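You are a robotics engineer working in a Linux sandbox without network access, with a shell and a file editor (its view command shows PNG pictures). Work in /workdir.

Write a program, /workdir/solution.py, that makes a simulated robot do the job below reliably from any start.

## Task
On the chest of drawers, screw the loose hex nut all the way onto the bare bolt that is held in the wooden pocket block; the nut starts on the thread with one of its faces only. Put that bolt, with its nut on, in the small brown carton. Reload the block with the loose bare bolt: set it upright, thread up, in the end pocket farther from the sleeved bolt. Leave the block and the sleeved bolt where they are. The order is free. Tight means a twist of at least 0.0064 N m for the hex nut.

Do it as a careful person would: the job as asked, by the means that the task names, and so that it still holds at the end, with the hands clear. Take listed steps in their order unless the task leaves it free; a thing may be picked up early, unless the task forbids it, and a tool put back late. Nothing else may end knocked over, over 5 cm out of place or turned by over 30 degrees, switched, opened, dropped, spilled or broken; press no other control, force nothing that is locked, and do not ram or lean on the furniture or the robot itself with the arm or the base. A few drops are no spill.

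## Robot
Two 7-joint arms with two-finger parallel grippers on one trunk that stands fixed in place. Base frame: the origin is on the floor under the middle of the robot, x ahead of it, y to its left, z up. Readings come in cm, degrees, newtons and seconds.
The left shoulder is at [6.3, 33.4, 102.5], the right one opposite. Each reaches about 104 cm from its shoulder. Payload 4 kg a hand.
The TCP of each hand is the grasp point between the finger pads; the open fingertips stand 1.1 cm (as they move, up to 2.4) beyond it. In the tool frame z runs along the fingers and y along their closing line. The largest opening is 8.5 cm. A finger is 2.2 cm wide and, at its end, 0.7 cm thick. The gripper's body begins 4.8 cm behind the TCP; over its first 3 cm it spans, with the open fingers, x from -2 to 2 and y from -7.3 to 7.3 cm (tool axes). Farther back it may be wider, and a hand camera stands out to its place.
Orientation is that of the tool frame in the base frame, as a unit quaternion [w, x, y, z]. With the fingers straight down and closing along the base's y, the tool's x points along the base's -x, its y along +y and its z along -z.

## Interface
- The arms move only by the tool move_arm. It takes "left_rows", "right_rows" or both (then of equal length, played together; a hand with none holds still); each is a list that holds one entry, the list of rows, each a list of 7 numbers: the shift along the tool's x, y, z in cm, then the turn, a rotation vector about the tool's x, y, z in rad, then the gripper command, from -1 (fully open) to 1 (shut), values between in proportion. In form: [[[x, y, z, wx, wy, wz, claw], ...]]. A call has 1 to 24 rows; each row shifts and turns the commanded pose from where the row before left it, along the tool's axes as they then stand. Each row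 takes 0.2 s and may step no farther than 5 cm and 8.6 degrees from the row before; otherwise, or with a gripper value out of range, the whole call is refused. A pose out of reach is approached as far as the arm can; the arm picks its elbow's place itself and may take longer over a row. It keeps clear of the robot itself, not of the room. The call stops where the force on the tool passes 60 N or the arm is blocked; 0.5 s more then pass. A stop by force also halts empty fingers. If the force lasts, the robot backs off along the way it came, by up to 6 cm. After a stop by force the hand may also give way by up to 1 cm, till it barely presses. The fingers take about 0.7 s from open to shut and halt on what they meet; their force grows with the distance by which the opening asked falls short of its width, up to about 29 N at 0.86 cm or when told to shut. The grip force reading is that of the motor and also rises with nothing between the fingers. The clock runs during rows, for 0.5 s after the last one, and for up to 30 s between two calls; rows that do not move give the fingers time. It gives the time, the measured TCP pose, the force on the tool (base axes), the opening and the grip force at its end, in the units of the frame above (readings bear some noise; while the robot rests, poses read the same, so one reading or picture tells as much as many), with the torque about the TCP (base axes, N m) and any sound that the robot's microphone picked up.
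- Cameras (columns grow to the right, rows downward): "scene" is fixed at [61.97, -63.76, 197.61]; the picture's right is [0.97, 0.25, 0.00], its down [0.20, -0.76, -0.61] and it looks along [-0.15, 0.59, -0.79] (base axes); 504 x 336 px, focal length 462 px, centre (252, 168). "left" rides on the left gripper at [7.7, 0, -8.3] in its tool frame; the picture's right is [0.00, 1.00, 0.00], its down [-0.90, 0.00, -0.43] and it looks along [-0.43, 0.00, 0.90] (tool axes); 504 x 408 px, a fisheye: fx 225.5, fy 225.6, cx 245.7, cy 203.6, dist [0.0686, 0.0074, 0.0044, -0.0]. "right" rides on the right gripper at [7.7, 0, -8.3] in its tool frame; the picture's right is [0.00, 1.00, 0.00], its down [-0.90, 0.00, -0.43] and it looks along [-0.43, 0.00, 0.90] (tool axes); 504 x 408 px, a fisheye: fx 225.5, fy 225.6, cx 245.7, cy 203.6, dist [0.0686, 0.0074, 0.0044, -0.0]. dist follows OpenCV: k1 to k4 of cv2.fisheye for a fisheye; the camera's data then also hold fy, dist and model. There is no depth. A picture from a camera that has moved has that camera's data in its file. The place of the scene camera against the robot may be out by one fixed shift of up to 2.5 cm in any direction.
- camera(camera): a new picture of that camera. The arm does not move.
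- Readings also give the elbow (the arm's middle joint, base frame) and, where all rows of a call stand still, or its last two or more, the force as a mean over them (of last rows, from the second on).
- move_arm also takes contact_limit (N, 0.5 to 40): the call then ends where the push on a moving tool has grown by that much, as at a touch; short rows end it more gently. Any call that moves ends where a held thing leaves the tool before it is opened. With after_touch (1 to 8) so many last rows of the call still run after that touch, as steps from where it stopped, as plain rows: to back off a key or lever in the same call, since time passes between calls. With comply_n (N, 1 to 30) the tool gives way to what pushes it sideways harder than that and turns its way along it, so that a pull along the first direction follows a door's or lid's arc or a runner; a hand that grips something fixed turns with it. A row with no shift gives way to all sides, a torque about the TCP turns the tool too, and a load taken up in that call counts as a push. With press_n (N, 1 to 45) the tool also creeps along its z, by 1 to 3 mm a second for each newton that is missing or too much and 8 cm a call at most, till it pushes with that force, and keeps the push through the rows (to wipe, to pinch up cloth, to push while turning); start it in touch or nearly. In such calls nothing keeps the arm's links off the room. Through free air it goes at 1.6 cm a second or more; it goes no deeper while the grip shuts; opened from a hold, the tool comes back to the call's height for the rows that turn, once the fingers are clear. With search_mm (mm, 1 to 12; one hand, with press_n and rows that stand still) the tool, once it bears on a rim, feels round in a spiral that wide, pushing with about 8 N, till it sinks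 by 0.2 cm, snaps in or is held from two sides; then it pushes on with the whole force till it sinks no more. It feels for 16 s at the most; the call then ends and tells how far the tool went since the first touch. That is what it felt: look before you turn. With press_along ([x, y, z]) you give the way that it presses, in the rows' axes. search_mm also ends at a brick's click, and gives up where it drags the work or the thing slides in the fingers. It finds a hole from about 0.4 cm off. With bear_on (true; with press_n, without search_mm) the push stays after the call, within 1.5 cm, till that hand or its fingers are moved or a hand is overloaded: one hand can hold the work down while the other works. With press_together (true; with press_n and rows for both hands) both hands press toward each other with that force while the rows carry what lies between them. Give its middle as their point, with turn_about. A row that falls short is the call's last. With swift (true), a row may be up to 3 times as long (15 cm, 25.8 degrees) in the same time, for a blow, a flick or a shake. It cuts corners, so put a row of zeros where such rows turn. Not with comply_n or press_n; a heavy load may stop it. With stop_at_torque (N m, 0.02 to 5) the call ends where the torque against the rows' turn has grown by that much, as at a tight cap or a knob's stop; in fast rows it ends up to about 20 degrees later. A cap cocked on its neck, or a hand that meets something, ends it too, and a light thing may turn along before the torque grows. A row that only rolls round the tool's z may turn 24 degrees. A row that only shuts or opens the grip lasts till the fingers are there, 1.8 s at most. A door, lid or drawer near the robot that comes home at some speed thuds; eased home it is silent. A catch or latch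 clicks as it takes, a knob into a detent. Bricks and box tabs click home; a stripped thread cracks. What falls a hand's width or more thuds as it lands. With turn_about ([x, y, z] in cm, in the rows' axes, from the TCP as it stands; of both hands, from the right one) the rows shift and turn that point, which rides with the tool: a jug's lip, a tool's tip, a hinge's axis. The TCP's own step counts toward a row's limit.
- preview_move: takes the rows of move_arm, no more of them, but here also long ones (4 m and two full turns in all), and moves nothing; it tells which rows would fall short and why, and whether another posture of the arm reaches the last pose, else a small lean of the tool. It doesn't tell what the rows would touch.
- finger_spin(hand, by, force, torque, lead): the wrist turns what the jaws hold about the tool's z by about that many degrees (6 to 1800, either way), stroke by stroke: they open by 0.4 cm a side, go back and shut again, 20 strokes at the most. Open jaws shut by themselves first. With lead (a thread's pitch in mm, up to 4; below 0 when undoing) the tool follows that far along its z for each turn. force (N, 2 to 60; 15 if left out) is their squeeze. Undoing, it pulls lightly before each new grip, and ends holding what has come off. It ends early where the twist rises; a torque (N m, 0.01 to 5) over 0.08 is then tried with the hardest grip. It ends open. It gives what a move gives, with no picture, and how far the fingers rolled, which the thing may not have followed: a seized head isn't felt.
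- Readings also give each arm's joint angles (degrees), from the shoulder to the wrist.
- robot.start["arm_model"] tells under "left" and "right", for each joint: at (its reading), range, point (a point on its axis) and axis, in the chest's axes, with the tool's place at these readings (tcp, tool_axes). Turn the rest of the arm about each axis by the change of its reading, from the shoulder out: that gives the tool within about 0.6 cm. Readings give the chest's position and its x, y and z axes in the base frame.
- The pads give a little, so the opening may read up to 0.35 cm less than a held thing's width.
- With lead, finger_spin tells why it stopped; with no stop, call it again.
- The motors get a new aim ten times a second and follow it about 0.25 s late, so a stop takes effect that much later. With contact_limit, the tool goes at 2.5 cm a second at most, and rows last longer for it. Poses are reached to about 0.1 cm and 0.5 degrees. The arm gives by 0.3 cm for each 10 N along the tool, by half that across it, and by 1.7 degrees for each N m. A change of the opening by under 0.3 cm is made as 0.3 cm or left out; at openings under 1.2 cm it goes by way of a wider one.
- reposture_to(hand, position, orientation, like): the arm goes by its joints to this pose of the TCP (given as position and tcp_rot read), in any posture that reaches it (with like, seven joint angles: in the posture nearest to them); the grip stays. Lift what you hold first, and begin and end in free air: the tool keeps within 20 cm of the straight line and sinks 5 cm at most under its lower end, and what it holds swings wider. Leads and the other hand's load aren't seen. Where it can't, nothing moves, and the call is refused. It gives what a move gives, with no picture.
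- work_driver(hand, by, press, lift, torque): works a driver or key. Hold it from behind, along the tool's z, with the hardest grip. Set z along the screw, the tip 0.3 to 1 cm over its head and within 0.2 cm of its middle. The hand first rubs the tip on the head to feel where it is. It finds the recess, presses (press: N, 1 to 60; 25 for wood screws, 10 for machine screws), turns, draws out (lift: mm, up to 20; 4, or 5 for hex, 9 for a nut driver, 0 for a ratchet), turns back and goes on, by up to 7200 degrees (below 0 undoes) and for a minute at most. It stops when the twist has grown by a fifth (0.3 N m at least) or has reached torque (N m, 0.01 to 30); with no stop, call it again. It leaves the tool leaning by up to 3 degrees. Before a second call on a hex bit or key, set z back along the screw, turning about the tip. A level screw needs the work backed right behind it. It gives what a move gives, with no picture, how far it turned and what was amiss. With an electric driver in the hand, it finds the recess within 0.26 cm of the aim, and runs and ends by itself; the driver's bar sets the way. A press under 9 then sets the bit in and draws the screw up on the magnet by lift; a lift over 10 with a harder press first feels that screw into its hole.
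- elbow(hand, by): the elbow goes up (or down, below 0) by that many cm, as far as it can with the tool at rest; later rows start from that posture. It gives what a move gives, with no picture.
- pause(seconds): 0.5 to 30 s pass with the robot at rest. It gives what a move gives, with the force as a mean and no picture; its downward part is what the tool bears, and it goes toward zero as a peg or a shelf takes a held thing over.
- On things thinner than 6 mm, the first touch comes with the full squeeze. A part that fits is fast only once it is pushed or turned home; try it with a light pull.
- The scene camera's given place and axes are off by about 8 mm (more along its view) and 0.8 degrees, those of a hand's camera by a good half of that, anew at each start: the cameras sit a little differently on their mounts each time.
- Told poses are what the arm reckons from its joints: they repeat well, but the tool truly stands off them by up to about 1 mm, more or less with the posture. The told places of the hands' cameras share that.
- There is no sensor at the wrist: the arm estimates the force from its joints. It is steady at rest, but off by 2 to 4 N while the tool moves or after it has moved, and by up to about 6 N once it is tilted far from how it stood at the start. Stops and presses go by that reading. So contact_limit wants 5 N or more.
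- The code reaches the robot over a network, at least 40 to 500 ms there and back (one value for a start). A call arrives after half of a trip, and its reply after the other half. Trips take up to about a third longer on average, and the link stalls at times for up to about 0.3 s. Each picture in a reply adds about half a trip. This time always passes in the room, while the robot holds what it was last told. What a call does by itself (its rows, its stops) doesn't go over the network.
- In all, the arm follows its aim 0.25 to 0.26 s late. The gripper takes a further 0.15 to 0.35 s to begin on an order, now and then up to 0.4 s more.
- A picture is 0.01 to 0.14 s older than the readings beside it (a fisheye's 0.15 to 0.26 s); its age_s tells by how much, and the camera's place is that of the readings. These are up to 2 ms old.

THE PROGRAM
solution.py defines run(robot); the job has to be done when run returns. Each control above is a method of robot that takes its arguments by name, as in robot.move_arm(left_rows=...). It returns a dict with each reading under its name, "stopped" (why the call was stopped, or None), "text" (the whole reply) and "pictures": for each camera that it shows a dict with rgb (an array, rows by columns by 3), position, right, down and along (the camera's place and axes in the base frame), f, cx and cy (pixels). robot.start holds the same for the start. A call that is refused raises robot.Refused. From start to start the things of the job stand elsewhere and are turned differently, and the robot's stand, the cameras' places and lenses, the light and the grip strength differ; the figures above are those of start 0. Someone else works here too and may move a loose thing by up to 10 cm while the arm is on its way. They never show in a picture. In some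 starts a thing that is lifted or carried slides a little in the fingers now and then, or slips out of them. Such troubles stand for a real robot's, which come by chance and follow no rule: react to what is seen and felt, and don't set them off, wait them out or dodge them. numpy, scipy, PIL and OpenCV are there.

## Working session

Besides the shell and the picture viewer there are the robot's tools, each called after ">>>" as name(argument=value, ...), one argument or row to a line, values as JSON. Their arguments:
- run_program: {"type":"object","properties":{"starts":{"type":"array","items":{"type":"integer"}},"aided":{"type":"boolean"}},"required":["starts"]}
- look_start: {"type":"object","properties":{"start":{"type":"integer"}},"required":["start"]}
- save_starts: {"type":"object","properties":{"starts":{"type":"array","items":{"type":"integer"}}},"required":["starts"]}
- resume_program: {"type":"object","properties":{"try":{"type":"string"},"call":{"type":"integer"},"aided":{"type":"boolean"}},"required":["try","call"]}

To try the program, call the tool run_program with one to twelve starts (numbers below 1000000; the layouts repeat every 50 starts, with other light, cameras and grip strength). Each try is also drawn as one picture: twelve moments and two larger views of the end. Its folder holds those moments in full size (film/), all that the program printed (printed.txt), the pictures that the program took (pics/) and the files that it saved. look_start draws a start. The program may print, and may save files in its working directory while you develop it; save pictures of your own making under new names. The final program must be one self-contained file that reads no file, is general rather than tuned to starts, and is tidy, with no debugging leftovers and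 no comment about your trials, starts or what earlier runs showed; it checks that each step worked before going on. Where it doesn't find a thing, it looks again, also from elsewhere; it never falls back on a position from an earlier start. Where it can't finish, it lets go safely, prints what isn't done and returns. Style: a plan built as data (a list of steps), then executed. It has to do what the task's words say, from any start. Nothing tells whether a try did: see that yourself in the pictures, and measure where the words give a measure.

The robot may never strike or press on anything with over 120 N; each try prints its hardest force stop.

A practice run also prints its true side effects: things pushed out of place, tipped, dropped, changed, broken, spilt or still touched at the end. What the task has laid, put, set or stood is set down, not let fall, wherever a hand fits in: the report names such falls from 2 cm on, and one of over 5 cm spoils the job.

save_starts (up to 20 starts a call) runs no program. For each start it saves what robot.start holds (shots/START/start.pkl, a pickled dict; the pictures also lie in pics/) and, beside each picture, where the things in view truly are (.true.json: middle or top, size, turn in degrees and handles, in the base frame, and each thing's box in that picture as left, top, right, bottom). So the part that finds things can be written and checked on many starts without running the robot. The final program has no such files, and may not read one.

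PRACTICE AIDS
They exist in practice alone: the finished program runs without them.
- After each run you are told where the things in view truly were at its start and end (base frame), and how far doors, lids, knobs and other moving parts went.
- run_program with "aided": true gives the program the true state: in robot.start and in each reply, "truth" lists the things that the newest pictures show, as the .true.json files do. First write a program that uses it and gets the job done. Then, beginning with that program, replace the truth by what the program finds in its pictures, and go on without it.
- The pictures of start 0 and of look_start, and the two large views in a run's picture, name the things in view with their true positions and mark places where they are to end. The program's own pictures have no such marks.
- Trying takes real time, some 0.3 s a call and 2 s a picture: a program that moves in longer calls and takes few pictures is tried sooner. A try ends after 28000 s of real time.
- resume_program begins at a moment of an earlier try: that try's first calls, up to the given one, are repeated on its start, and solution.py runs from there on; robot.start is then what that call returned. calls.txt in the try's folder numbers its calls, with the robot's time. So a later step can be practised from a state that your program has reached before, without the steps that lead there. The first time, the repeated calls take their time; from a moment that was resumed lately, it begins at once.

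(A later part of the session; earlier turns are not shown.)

View /workdir/runs/017_start110/film.png

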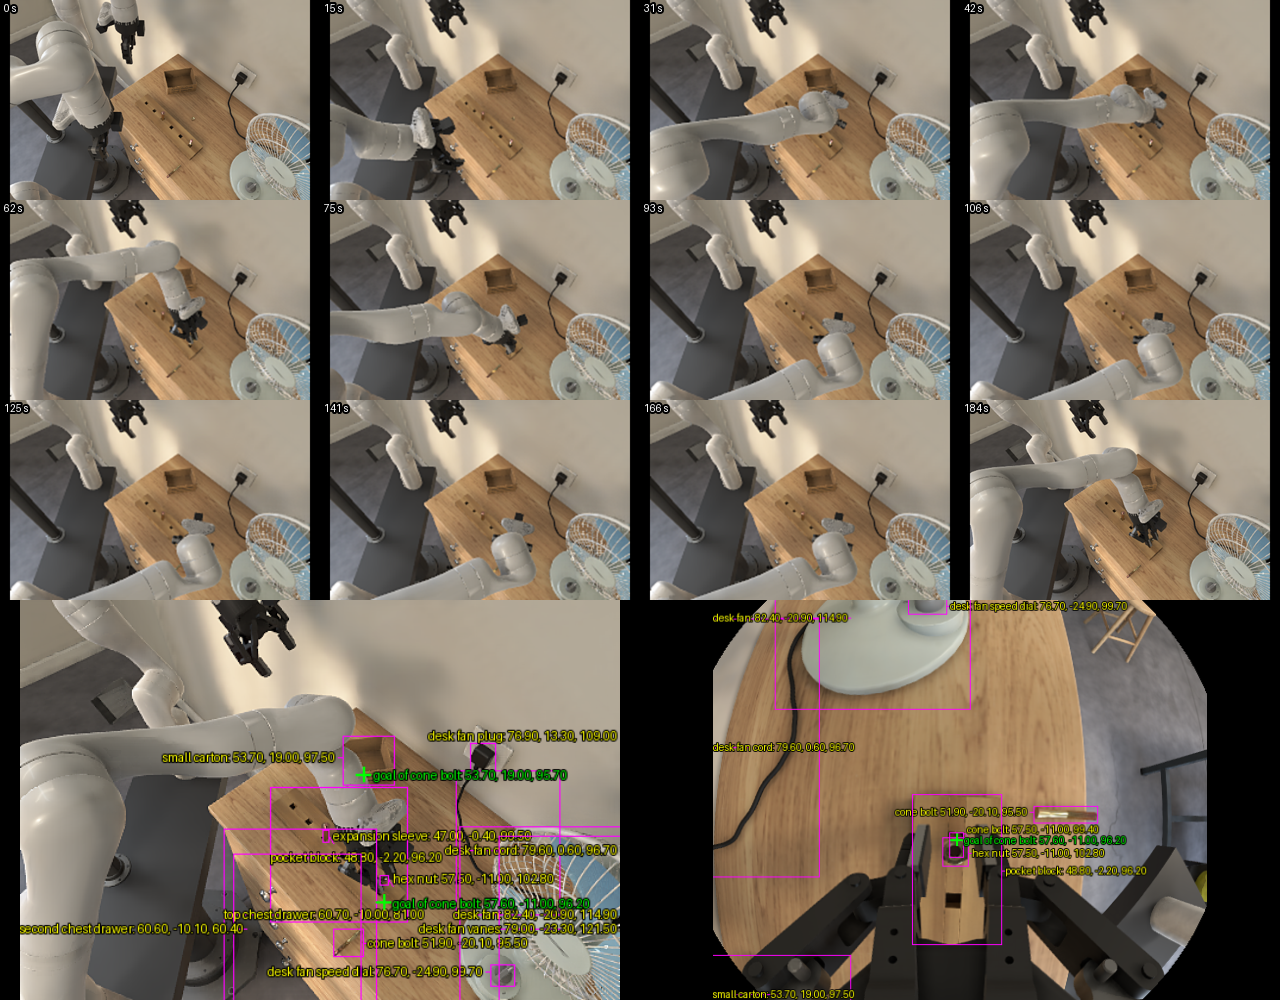

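```bash
cd /workdir; ls; wc -l src/*.py; cat src/motion.py
```

```text
__pycache__
aid1.py
aid2.py
aid3.py
cam.py
dev.py
lib.py
lib2.py
offs.pkl
pics
recs.py
runs
shots
solution.py
src
start0
summ.py
t1.py
t2.py
t3.py
t4.py
t5.py
t6.py
t7.py
t8.py
t9.py
t_ik.py
tile.py
trueoff.pkl
v
  145 src/block.py
  173 src/motion.py
   39 src/nut.py
   65 src/things.py
  164 src/view.py
  586 total
from dataclasses import dataclass, field, replace

import cv2
import numpy as np
from scipy.optimize import least_squares, minimize
from scipy.spatial.transform import Rotation

UP = np.array([0.0, 0.0, 1.0])
MAX_GAP = 8.5


def spin(axis, degrees):
    """Rotation matrix about a unit axis."""
    return cv2.Rodrigues(np.asarray(axis, float) * np.radians(degrees))[0]


def turn_of(matrix):
    """Rotation vector of a rotation matrix."""
    return Rotation.from_matrix(matrix).as_rotvec()


def toward(heading):
    """Level unit vector of a heading in degrees."""
    return np.array([np.cos(np.radians(heading)), np.sin(np.radians(heading)), 0.0])


def heading_of(vector):
    return float(np.degrees(np.arctan2(vector[1], vector[0])))


def wrap(degrees, period=360.0):
    return (degrees + period / 2) % period - period / 2


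@dataclass(frozen=True)
class Pose:
    """The tool's point `hold` stands at `point`; the fingers lean by `tilt` toward `heading`.

    With no roll the hand's camera is on the upper side, with half a turn of roll on the lower.
    """
    point: np.ndarray
    heading: float
    tilt: float
    roll: float = 0.0
    hold: np.ndarray = field(default_factory=lambda: np.zeros(3))
    lean: np.ndarray = field(default_factory=lambda: np.zeros(3))

    @property
    def axes(self):
        pointing = spin(UP, self.heading) @ spin([0, 1, 0], -self.tilt) @ np.diag([1.0, -1, -1])
        return spin(self.lean, 1) @ pointing @ spin(UP, self.roll)

    @property
    def tcp(self):
        return self.point - self.axes @ self.hold

    def but(self, **changes):
        return replace(self, **changes)

    def shifted(self, shift):
        return self.but(point=self.point + shift)

    def way_to(self, goal, step, turn):
        """Even steps up to the goal, turning about the goal's held point."""
        start = np.r_[self.tcp + self.axes @ goal.hold, self.heading, self.tilt, self.roll, self.lean]
        change = np.r_[goal.point, goal.heading, goal.tilt, goal.roll, goal.lean] - start
        angle = np.hypot(abs(change[3]) + abs(change[5]), change[4]) + np.linalg.norm(change[6:])
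        length = np.linalg.norm(change[:3]) + np.radians(angle) * np.linalg.norm(goal.hold)
        count = int(np.ceil(max(1, length / step, angle / turn)))
        states = [start + change * (i + 1) / count for i in range(count)]
        return [Pose(s[:3], *s[3:6], goal.hold, s[6:]) for s in states]


class Trouble(Exception):
    """A step did not work out."""


class Arm:
    def __init__(self, robot, side):
        self.robot, self.side = robot, side
        self.model = {key: np.array(value) for key, value in robot.start["arm_model"][side].items()}
        self.chest = np.array(robot.start["chest position"]), np.array(robot.start["chest axes"]).T
        self.read(robot.start)
        self.opening = min(self.gap, MAX_GAP)
        self.pose = None

    def read(self, reply):
        self.reply = reply
        self.tcp = np.array(reply[self.side + "_position"])
        self.axes = Rotation.from_quat(np.roll(reply[self.side + "_tcp_rot"], -1)).as_matrix()
        self.force = np.array(reply[self.side + "_force"])
        self.gap = reply[self.side + "_finger_gap"]
        self.joints = np.array(reply[self.side + "_joint angles"])

    def at(self, tool_point):
        return self.tcp + self.axes @ tool_point

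    def kinematics(self, joints):
        """Tool place, tool axes and Jacobian at these joint angles."""
        shift, turn = self.chest
        axes, points = [], []
        for axis, point, angle in zip(self.model["axis"], self.model["point"], joints - self.model["at"]):
            axes.append(turn @ axis)
            points.append(turn @ point + shift)
            turn = turn @ spin(axis, angle)
            shift = points[-1] - turn @ point
        tcp = turn @ self.model["tcp"] + shift
        jacobian = np.vstack([np.cross(axes, tcp - np.array(points)).T, np.transpose(axes)])
        return tcp, turn @ self.model["tool_axes"].T, jacobian

    def room(self, route):
        """The least margin in degrees that any joint keeps to its limits along a route."""
        joints, pose, least = self.joints, self.pose, np.inf
        low, high = self.model["range"].T
        for goal in route:
            for pose in pose.way_to(goal, 5.0, 15.0):
                goal_tcp, goal_axes = pose.tcp, pose.axes
                for _ in range(3):
                    tcp, axes, jacobian = self.kinematics(joints)
                    error = np.r_[goal_tcp - tcp, turn_of(goal_axes @ axes.T)]
                    joints = joints + np.degrees(np.linalg.pinv(jacobian) @ error)
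                least = min(least, (joints - low).min(), (high - joints).min())
                if least < 0 or np.linalg.norm(error[:3]) > 0.5:
                    return -1.0
        return least

    def play(self, poses, **options):
        """Sends poses as rows, the first from where the tool stands. Tells whether the call was stopped."""
        tcp, axes, rows = self.tcp, self.axes, []
        for pose in poses:
            step = np.r_[axes.T @ (pose.tcp - tcp), turn_of(axes.T @ pose.axes)]
            parts = int(np.ceil(max(np.linalg.norm(step[:3]) / 4.9, np.linalg.norm(step[3:]) / 0.149, 1)))
            rows += [[*(step / parts).tolist(), 1 - 2 * self.opening / MAX_GAP]] * parts
            tcp, axes = pose.tcp, pose.axes
        self.pose = poses[-1]
        for first in range(0, len(rows), 24):
            self.read(self.robot.move_arm(**{self.side + "_rows": [rows[first:first + 24]]}, **options))
            if self.reply["stopped"]:
                self.pose = self.pose.but(point=self.at(self.pose.hold))
                return True
        return False

    def go(self, *route, step=3.0, within=0.4):
        """Moves through free air and corrects what is left of the error."""
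        poses = [self.pose]
        for goal in route:
            poses += poses[-1].way_to(goal, step, 7.5)
        goal, poses = route[-1], poses[1:]
        for _ in range(4):
            if self.play(poses + [goal] * (3 if within < 0.2 else 1)):
                raise Trouble(f"the {self.side} arm was stopped: {self.reply['stopped']}")
            error = np.linalg.norm(self.at(goal.hold) - goal.point)
            if error < within or error > 1.5:
                break
            poses = [goal]
        if error > 0.5:
            raise Trouble(f"the {self.side} arm fell {error:.1f} cm short")

    def feel(self, goal, limit=6.0):
        """Creeps toward the goal. Tells whether it touched something on the way."""
        return self.play(self.pose.way_to(goal, 0.1, 2.0), contact_limit=limit)

    def grip(self, opening):
        self.opening = opening
        row = [0.0] * 6 + [1 - 2 * opening / MAX_GAP]
        self.read(self.robot.move_arm(**{self.side + "_rows": [[row]]}))
        return self.gap

    def reposture(self, pose, like):
        orientation = np.roll(Rotation.from_matrix(pose.axes).as_quat(), 1)
        self.read(self.robot.reposture_to(hand=self.side, position=pose.tcp.tolist(),
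                                          orientation=orientation.tolist(), like=like))
        self.pose = pose
```

```bash
cd /workdir; cat src/view.py src/block.py
```

```text
from src.motion import *

LIGHT, PINK, WARM = range(3)


def fingertip(gap):
    """How far the fingertips stand beyond the TCP."""
    return np.sqrt(5.715 ** 2 - ((gap - 1.3) / 2) ** 2) - 3.335


def finger_parts(gap):
    """Convex pieces of the two fingers, each as its corners in the tool frame."""
    half, tip = gap / 2, fingertip(gap)
    outlines = [(1.1, [(half, tip), (half + 0.7, tip), (half + 1.25, tip - 0.7), (half + 1.25, tip - 3.75),
                       (half, tip - 3.75)]),
                (1.4, [(half + 0.2, tip - 3.5), (half + 1.6, tip - 3.5), (half + 3.0, tip - 4.4),
                       (half + 3.0, tip - 5.4), (half + 0.2, tip - 5.4)]),
                (2.0, [(half, tip - 4.8), (half + 3.0, tip - 4.8), (7.0, -6.5), (7.0, -8.0), (0.5, -8.0), (0.5, -6.5)])]
    return [np.array([(x, side * y, z) for x in (-width, width) for y, z in outline])
            for width, outline in outlines for side in (-1, 1)]


def grid(*ranges):
    """All combinations of the given values, one per row."""
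    return np.stack(np.meshgrid(*ranges, indexing="ij"), -1).reshape(-1, len(ranges))


def steps(reach, step):
    return np.arange(-reach, reach + step / 2, step)


def climb(score, start, step, halvings=3):
    """Pattern search for the best parameters; `score` rates many rows of parameters at once."""
    best, step = np.array(start, float), np.array(step, float)
    pattern = grid(*[[0, -1, 1]] * len(best))
    for _ in range(60):
        scores = score(best + pattern * step)
        index = int(np.argmax(scores))
        best = best + pattern[index] * step
        if index == 0:
            step, halvings = step / 2, halvings - 1
            if halvings < 0:
                break
    return best, float(scores[index])


def search(score, start, reach, step, halvings=3):
    """A grid search round `start`, refined by climbing."""
    trials = np.array(start) + grid(*[steps(r, s) for r, s in zip(reach, step)])
    scores = np.concatenate([score(part) for part in np.array_split(trials, len(trials) // 4000 + 1)])
    return climb(score, trials[np.argmax(scores)], np.array(step) / 2, halvings)


class View:
    """One picture of a hand's camera, as lightness, pinkness and warmth, scaled so that wood is (1, 0, 0)."""

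    def __init__(self, picture, arm, offset):
        self.lens = picture
        self.axes = np.array([picture[key] for key in ("right", "down", "along")])
        self.tcp, self.tool, self.gap = arm.tcp, arm.axes, arm.gap
        self.place = picture["position"] + self.tool @ offset
        rgb = cv2.GaussianBlur(picture["rgb"].astype(np.float32), (0, 0), 0.6)
        warmth = (rgb[..., 0] - rgb[..., 2]) / (rgb.sum(-1) + 150)
        wood = np.median(rgb[warmth >= 0.6 * np.percentile(warmth, 93)], axis=0)
        red, green, blue = cv2.split(rgb / wood)
        self.image = cv2.merge([(red + green + blue) / 3, (red + blue) / 2 - green, red - blue])
        self.free = np.zeros(red.shape, np.float32)
        cv2.circle(self.free, (int(picture["cx"]), int(picture["cy"])), 262, 1.0, -1)
        for part in finger_parts(self.gap):
            cv2.fillConvexPoly(self.free, cv2.convexHull(self.pixels(self.from_tool(part)).astype(np.int32)), 0.0)

    def from_tool(self, points):
        return self.tcp + points @ self.tool.T

    def pixels(self, points):
        x, y, z = np.moveaxis((points - self.place) @ self.axes.T, -1, 0)
        radius = np.hypot(x, y) + 1e-9
        angle = np.arctan2(radius, z)
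        scale = angle * np.polyval([*self.lens["dist"][::-1], 1], angle ** 2) / radius
        return np.stack([self.lens["cx"] + self.lens["f"] * x * scale, self.lens["cy"] + self.lens["fy"] * y * scale], -1)

    def rays(self, pixels):
        lens = self.lens
        matrix = np.array([[lens["f"], 0, lens["cx"]], [0, lens["fy"], lens["cy"]], [0, 0, 1]])
        flat = cv2.fisheye.undistortPoints(np.reshape(pixels, (-1, 1, 2)).astype(float), matrix, lens["dist"])[:, 0]
        return np.c_[flat, np.ones(len(flat))] @ self.axes

    def read(self, image, pixels):
        flat = pixels.reshape(-1, pixels.shape[-2], 2).astype(np.float32)
        values = cv2.remap(image, flat, None, cv2.INTER_LINEAR, borderMode=cv2.BORDER_CONSTANT)
        return values.reshape(pixels.shape[:-1] + image.shape[2:])

    def colour(self, points):
        return self.read(self.image, self.pixels(points))

    def sees(self, points):
        """Which points are in the picture and not behind the fingers."""
        return self.read(self.free, self.pixels(points)) > 0.99

    def both_sides(self, points, outward, width):
        """The colours `width` pixels outside and inside an outline."""
        middle = self.pixels(points)
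        along = self.pixels(points + 0.05 * outward) - middle
        along *= width / (np.linalg.norm(along, axis=-1, keepdims=True) + 1e-9)
        return self.read(self.image, middle + along), self.read(self.image, middle - along)


def pad_outline(gap):
    """Points on the pads' edges as the hand's camera sees them, with the way out of the pad at each."""
    half, tip, points, outward = gap / 2, fingertip(gap), [], []
    edges = [((0.95, half + 0.1, tip - 0.15), (0.95, half + 0.6, tip - 0.15), (0, 0, 1), 8),
             ((0.8, half, tip - 0.15), (-0.8, half, tip - 0.15), (0, -1, 0), 8),
             ((-1.1, half, tip - 0.4), (-1.1, half, tip - 3.0), (0, -1, 0), 8),
             ((1.1, half + 0.7, tip - 0.2), (1.1, half + 0.7, tip - 0.6), (0, 1, 0), 4)]
    for side in ([1, 1, 1], [1, -1, 1]):
        for start, end, normal, count in edges:
            points += list(np.linspace(start, end, count) * side)
            outward += [np.multiply(normal, side)] * count
    return np.array(points), np.array(outward)


def camera_offset(views):
    """Where the camera truly sits against its told place (tool axes), from the finger pads in its pictures."""
    def score(offsets, width=1.0):
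        total = 0
        for view in views:
            points, outward = pad_outline(view.gap)
            outside, inside = view.both_sides(view.from_tool(points - offsets[:, None]), outward @ view.tool.T, width)
            total += np.tanh((outside - inside)[..., LIGHT] / 0.6).mean(-1) / len(views)
        return total

    rough, _ = search(lambda offsets: score(offsets, 2.0), np.zeros(3), [1.2] * 3, [0.15] * 3, 0)
    return climb(score, rough, [0.06] * 3)


class Map:
    """A picture redrawn from above onto a level plane, round the point below the camera."""

    def __init__(self, view, level, cell, reach=30.0):
        across = steps(reach, cell)
        self.cell = cell
        self.points = grid(view.place[0] + across, view.place[1] + across, [level]).reshape(len(across), -1, 3)
        pixels = view.pixels(self.points)
        self.image, self.seen = view.read(view.image, pixels), (view.read(view.free, pixels) > 0.99).astype(np.uint8)

    def ring(self, inner, outer):
        across = steps(np.ceil(outer / self.cell) * self.cell, self.cell)
        distance = np.hypot(across[:, None], across)
        return ((distance >= inner) & (distance <= outer)).astype(np.uint8)

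    def mean(self, shape):
        return cv2.filter2D(self.image, -1, shape / shape.sum())

    def clear(self, radius):
        """Where all within the radius is in view."""
        return cv2.erode(self.seen, self.ring(0, radius))

    def peaks(self, scores, least, apart, count=5):
        """The best few places that score at least so much and lie apart."""
        scores, found = scores.copy(), []
        while len(found) < count and scores.max() >= least:
            found.append(self.points[np.unravel_index(scores.argmax(), scores.shape)])
            scores[np.linalg.norm(self.points - found[-1], axis=-1) < apart] = -np.inf
        return found
from src.view import *

POCKETS, POCKET_PITCH, POCKET_SIDE, POCKET_DEPTH = 6, 5.0, 1.3, 1.2
BLOCK_SIZE = np.array([32.0, 7.0, 2.4])
BOLT_LENGTH, SHANK_RADIUS, FOOT_RADIUS = 6.5, 0.4, 0.6
BOLT_RISE = BOLT_LENGTH - POCKET_DEPTH


def placed(poses, points):
    """Points of a thing at several poses (x, y, z, yaw), shaped poses by points by 3."""
    poses = np.atleast_2d(poses)
    cos, sin = np.cos(np.radians(poses[:, 3:4])), np.sin(np.radians(poses[:, 3:4]))
    x, y, z = np.transpose(points)
    return np.stack([x * cos - y * sin, x * sin + y * cos, z + 0 * cos], -1) + poses[:, None, :3]


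def polygon(corners, count, z=0.0):
    """Points along the sides of a level anticlockwise polygon and the way out of it at each."""
    corners = np.c_[corners, np.full(len(corners), z)]
    sides = np.roll(corners, -1, 0) - corners
    share = (np.arange(count) + 1) / (count + 1)
    points = corners[:, None] + sides[:, None] * share[:, None]
    outward = np.cross(sides, UP) / np.linalg.norm(sides, axis=1, keepdims=True)
    return points.reshape(-1, 3), np.repeat(outward, count, 0)


def rectangle(length, width, count, z=0.0):
    return polygon(np.array([(1, -1), (1, 1), (-1, 1), (-1, -1)]) * [length / 2, width / 2], count, z)


def ring(radius, count=16, z=0.0):
    angles = np.arange(count) * 2 * np.pi / count
    return np.c_[radius * np.cos(angles), radius * np.sin(angles), np.full(count, z)]


def outline_colours(view, poses, points, outward, width):
    """The colours outside and inside a thing's outline at each of several poses."""
    return view.both_sides(placed(poses, points), placed(poses * [0, 0, 0, 1], outward), width)


def outline_step(view, poses, points, outward, width):
    return np.subtract(*outline_colours(view, poses, points, outward, width))


POCKET_PLACES = np.outer(np.arange(POCKETS) - (POCKETS - 1) / 2, [POCKET_PITCH, 0, 0])


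def round_pockets(block, radius, z=0.0):
    """A ring of points round each pocket's axis, at height z over the block."""
    return placed(block, (POCKET_PLACES[:, None] + ring(radius, 16, z)).reshape(-1, 3)).reshape(POCKETS, -1, 3)


def empty_pockets(view, block):
    """How plainly each pocket shows as an empty dark square; about 1 or more where it does."""
    dark = np.percentile(view.colour(round_pockets(block, 0.3))[..., LIGHT], 75, axis=1)
    light = np.sort(view.colour(round_pockets(block, 1.45))[..., LIGHT])[:, 1]
    return np.clip(1 - dark / (light + 0.01), 0, 1) / 0.45 * view.sees(round_pockets(block, 1.45)).all(-1)


def standing_bolts(view, block):
    """How plainly a pink thread stands over each pocket; about 1 or more where one does."""
    thread, around = (view.colour(round_pockets(block, radius, BOLT_RISE - 0.5))[..., PINK] for radius in (0.25, 2.0))
    return (thread.max(-1) - np.median(around, axis=-1)) / 0.08


def sleeves(view, block):
    """How much warmer than its background the shank over each pocket is: a sleeve is, a bare shank is not."""
    shank, around = (view.colour(round_pockets(block, radius, 2.0))[..., WARM] for radius in (0.15, 2.0))
    return shank.mean(-1) - np.median(around, axis=-1)


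def fit_block(view, block, level=None):
    """Refines the pose of the block's top on its empty pockets. `level` fixes its height."""
    used = empty_pockets(view, block) > 0.9
    if used.sum() < 2:
        return None
    points, outward = rectangle(POCKET_SIDE, POCKET_SIDE, 3)
    points, outward = (POCKET_PLACES[used][:, None] + points).reshape(-1, 3), np.tile(outward, (used.sum(), 1))
    middle = placed(block, [POCKET_PLACES[used].mean(0)])[0, 0]
    points = points - POCKET_PLACES[used].mean(0)
    sight = (middle - view.place) / (middle - view.place)[2]

    def poses(rows):
        rise = rows[:, 3:] if level is None else level - middle[2]
        return np.c_[middle + rows[:, :3] * [1, 1, 0] + rise * sight, block[3] + rows[:, 2]]

    best = np.zeros(4 if level is None else 3)
    for width, step in ((2.0, 0.1), (1.0, 0.04)):
        best, _ = climb(lambda rows: outline_step(view, poses(rows), points, outward, width)[..., LIGHT].mean(-1),
                        best, step * np.array([1, 1, 5, 2])[:len(best)], 2)
    pose = poses(best[None])
    return np.r_[placed(pose, [-POCKET_PLACES[used].mean(0)])[0, 0], pose[0, 3]]


def dark_spots(view):
    """Small dark spots on wood: the way to each per cm of drop, and its width on the same scale."""
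    light = view.image[..., LIGHT]
    darkness = 1 - light / (cv2.medianBlur(cv2.convertScaleAbs(light, alpha=100), 41) / 100 + 0.02)
    _, _, stats, centres = cv2.connectedComponentsWithStats((darkness > 0.36).astype(np.uint8))
    keep = (stats[:, 4] >= 5) & (stats[:, 2:4].max(1) < 40) & (view.read(view.free, centres[None])[0] > 0.99)
    centres, areas = centres[keep], stats[keep, 4]
    if not len(centres):
        return np.zeros((0, 3)), np.zeros(0)
    rays = np.array([view.rays(centres + shift) for shift in ([0, 0], [1, 0], [0, 1])])
    steep = rays[0, :, 2] < -0.3 * np.linalg.norm(rays[0], axis=1)
    ways = rays[:, steep] / -rays[:, steep, 2:]
    return ways[0], np.sqrt(areas[steep] * np.abs(np.cross(ways[1] - ways[0], ways[2] - ways[0])[:, 2]))


def pocket_rows(view):
    """Block poses that put three or more dark spots on pockets."""
    ways, widths = dark_spots(view)
    found = []
    for first, second in zip(*np.triu_indices(len(ways), 1)):
        pitch = ways[second] - ways[first]
        drop = POCKET_PITCH / (np.linalg.norm(pitch) + 1e-9)
        fits = np.abs(widths * drop / POCKET_SIDE - 0.95) < 0.45
        if not (8 < drop < 60 and fits[first] and fits[second]):
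            continue
        slots = np.round((ways - ways[first]) @ pitch / (pitch @ pitch))
        miss = np.linalg.norm(ways - ways[first] - np.outer(slots, pitch), axis=1) * drop
        near = fits & (miss < 0.35 + 0.15 * np.abs(slots - 0.5)) & (np.abs(slots - 0.5) < POCKETS - 1)
        if len(set(slots[near])) < 3 or np.ptp(slots[near]) >= POCKETS:
            continue
        pitch, origin = np.polyfit(slots[near], ways[near], 1)
        drop = POCKET_PITCH / np.linalg.norm(pitch)
        for end in np.arange(slots[near].max() - POCKETS + 1, slots[near].min() + 1):
            found.append(np.r_[view.place + drop * (origin + (end + (POCKETS - 1) / 2) * pitch), heading_of(pitch)])
    return found


def find_block(view):
    """The pose of the block's top, if each of its pockets shows either empty or with a bolt."""
    def evidence(block):
        return np.maximum(empty_pockets(view, block), standing_bolts(view, block)).clip(0, 1)

    rows = pocket_rows(view)
    block = fit_block(view, max(rows, key=lambda row: evidence(row).sum())) if rows else None
    return block if block is not None and evidence(block).min() > 0.7 else None


def track_block(view, block):
    """Finds the block again near its known pose and at its known height."""
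    near = block + grid(steps(1.2, 0.3), steps(1.2, 0.3), [0], [0])
    return fit_block(view, max(near, key=lambda pose: empty_pockets(view, pose).sum()), block[2])
```

```bash
cd /workdir; cat src/nut.py src/things.py
```

```text
from src.block import *

NUT_FLATS, NUT_HEIGHT, NUT_HOLE = 1.36, 0.65, 0.68


def nut_candidates(view, level):
    """Places on a level that look like the nut, best first: a greenish disc with a dark middle on an even ground."""
    plane = Map(view, level + NUT_HEIGHT, 0.12)
    hole, face, disc, ground = (plane.mean(plane.ring(*radii)) for radii in ((0, 0.2), (0.45, 0.7), (0, 0.7), (0, 0.4)))
    around = plane.ring(1.45, 1.6)
    lightest = cv2.dilate(ground[..., LIGHT], around) + 0.05
    cues = [(cv2.erode(disc[..., PINK], around) - disc[..., PINK]) / 0.025,
            (1 - hole[..., LIGHT] / (face[..., LIGHT] + 0.05)) / 0.3,
            (cv2.erode(ground[..., LIGHT], around) / lightest - 0.4) / 0.3,
            (face[..., LIGHT] / lightest - 0.3) / 0.3]
    return plane.peaks(np.min(cues, axis=0) * plane.clear(1.6), 0.6, 2.0)


def fit_disc(view, centre, radius, reach, contrast):
    """Centres a level circle on a colour step, weighted by `contrast`. Gives its middle and the step, up to 1."""
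    rim = ring(radius)

    def score(places):
        poses = np.c_[places, np.tile([centre[2], 0], (len(places), 1))]
        return np.tanh(outline_step(view, poses, rim, rim / radius, 1.5) @ contrast).mean(-1)

    place, step = search(score, centre[:2], [reach, reach], [0.1, 0.1])
    return np.r_[place, centre[2]], step


def unlikeness(colours, ground):
    return np.linalg.norm((colours - ground) * [0.5, 15, 3], axis=-1)


def nut_corner(view, top):
    """The heading of one of the nut's corners, from the sixfold ripple in the colours round it."""
    rim = ring(0.76, 72)
    ripple = unlikeness(view.colour(top + rim), np.median(view.colour(top + ring(1.05, 72)), axis=0))
    return np.degrees(np.angle(np.fft.ifft(ripple)[6])) / 6
from src.nut import *

CARTON_SIZE = np.array([13.0, 9.5, 5.0])


def saturation(colours):
    return colours[..., WARM] / (colours[..., LIGHT] + 0.1)


def fit_carton(view, centre):
    """The pose of the carton's rim near a place, and how plainly its rim and floor edges show, up to 1."""
    rim, outward = rectangle(*CARTON_SIZE[:2] - 0.15, 7)
    points, outward = np.r_[rim, rim - CARTON_SIZE[2] * UP], np.r_[outward, outward]
    weights = np.repeat([2 / 3, 1 / 3], len(rim)) / len(rim)

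    def score(rows, width):
        outside, inside = outline_colours(view, np.insert(rows, 2, centre[2], axis=1), points, outward, width)
        edge = np.abs(np.log((outside[..., LIGHT] + 0.1) / (inside[..., LIGHT] + 0.1))) / 0.15
        browner = (saturation(inside) - saturation(outside)).clip(0) / 0.05
        return np.tanh((edge + browner) / width) @ weights

    rough, _ = search(lambda rows: score(rows, 1.6), np.r_[centre[:2], 0], [3.5, 3.5, 90], [0.35, 0.35, 4], 1)
    best, plain = climb(lambda rows: score(rows, 1.0), rough, [0.1, 0.1, 1], 1)
    return np.insert(best, 2, centre[2]), plain


def carton_candidates(view, table):
    """Poses of the carton's rim round dark brown patches, best first."""
    plane = Map(view, table + CARTON_SIZE[2], 0.4, 40.0)
    patch = plane.mean(plane.ring(0, 4.0))
    likeness = np.minimum(saturation(patch) / 0.06, (0.9 - patch[..., LIGHT]) / 0.15) * plane.clear(2.0)
    fits = sorted((fit_carton(view, place) for place in plane.peaks(likeness, 0.3, 6.0, 3)), key=lambda fit: -fit[1])
    return fits


def lying_bolt_cues(view, poses):
    """Rates poses of a lying bolt, its cone along their x: a green ridge that ends, a warmer thread, a pink tip."""
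    stations = np.r_[np.linspace(0.3, 2.9, 8), 3.7, -0.4, -0.8, -2.3, -2.6, -2.9]
    points = grid(stations, [-1.0, -0.18, 0.18, 1.0], [0])
    colours = view.colour(placed(poses, points)).reshape(len(poses), len(stations), 4, 3)
    ridge, sides = colours[:, :, 1:3].mean(2), colours[:, :, [0, 3], PINK]
    green = np.tanh((sides.min(-1) - ridge[..., PINK]) / 0.04)
    return np.array([green[:, :8].mean(-1),
                     np.tanh((ridge[:, 11:, PINK] - sides[:, :8].mean((1, 2))[:, None]) / 0.06).mean(-1),
                     np.tanh((ridge[:, 11:, PINK] - sides[:, 11:].mean(-1)) / 0.06).mean(-1),
                     green[:, 7] - green[:, 8],
                     np.tanh((ridge[:, 9, WARM] - ridge[:, 0, WARM]) / 0.3)])


def lying_bolts(view, level):
    """Poses of bolts that lie on a level, best first."""
    plane = Map(view, level + 0.5, 0.2)
    green = (plane.mean(plane.ring(1.2, 1.6)) - plane.mean(plane.ring(0, 0.5)))[..., PINK]
    woody = np.abs(plane.mean(plane.ring(0, 1.6))[..., PINK]) < 0.03
    fits = []
    for place in plane.peaks(green * woody * plane.clear(0.8), 0.012, 2.5, 12):
        def poses(rows):
            turned = np.radians(rows[:, 2])
            shift = (rows[:, 0] + 1j * rows[:, 1]) * np.exp(1j * turned)
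            return np.c_[place + np.c_[shift.real, shift.imag, 0 * turned], rows[:, 2]]

        best, _ = search(lambda rows: [1, 0.4, 0.3, 0.15, 0.15] @ lying_bolt_cues(view, poses(rows)),
                         [-1.6, 0, 0], [1.5, 0.2, 180], [0.3, 0.2, 5])
        fits.append((poses(best[None])[0], lying_bolt_cues(view, poses(best[None]))[:, 0]))
    return fits
```

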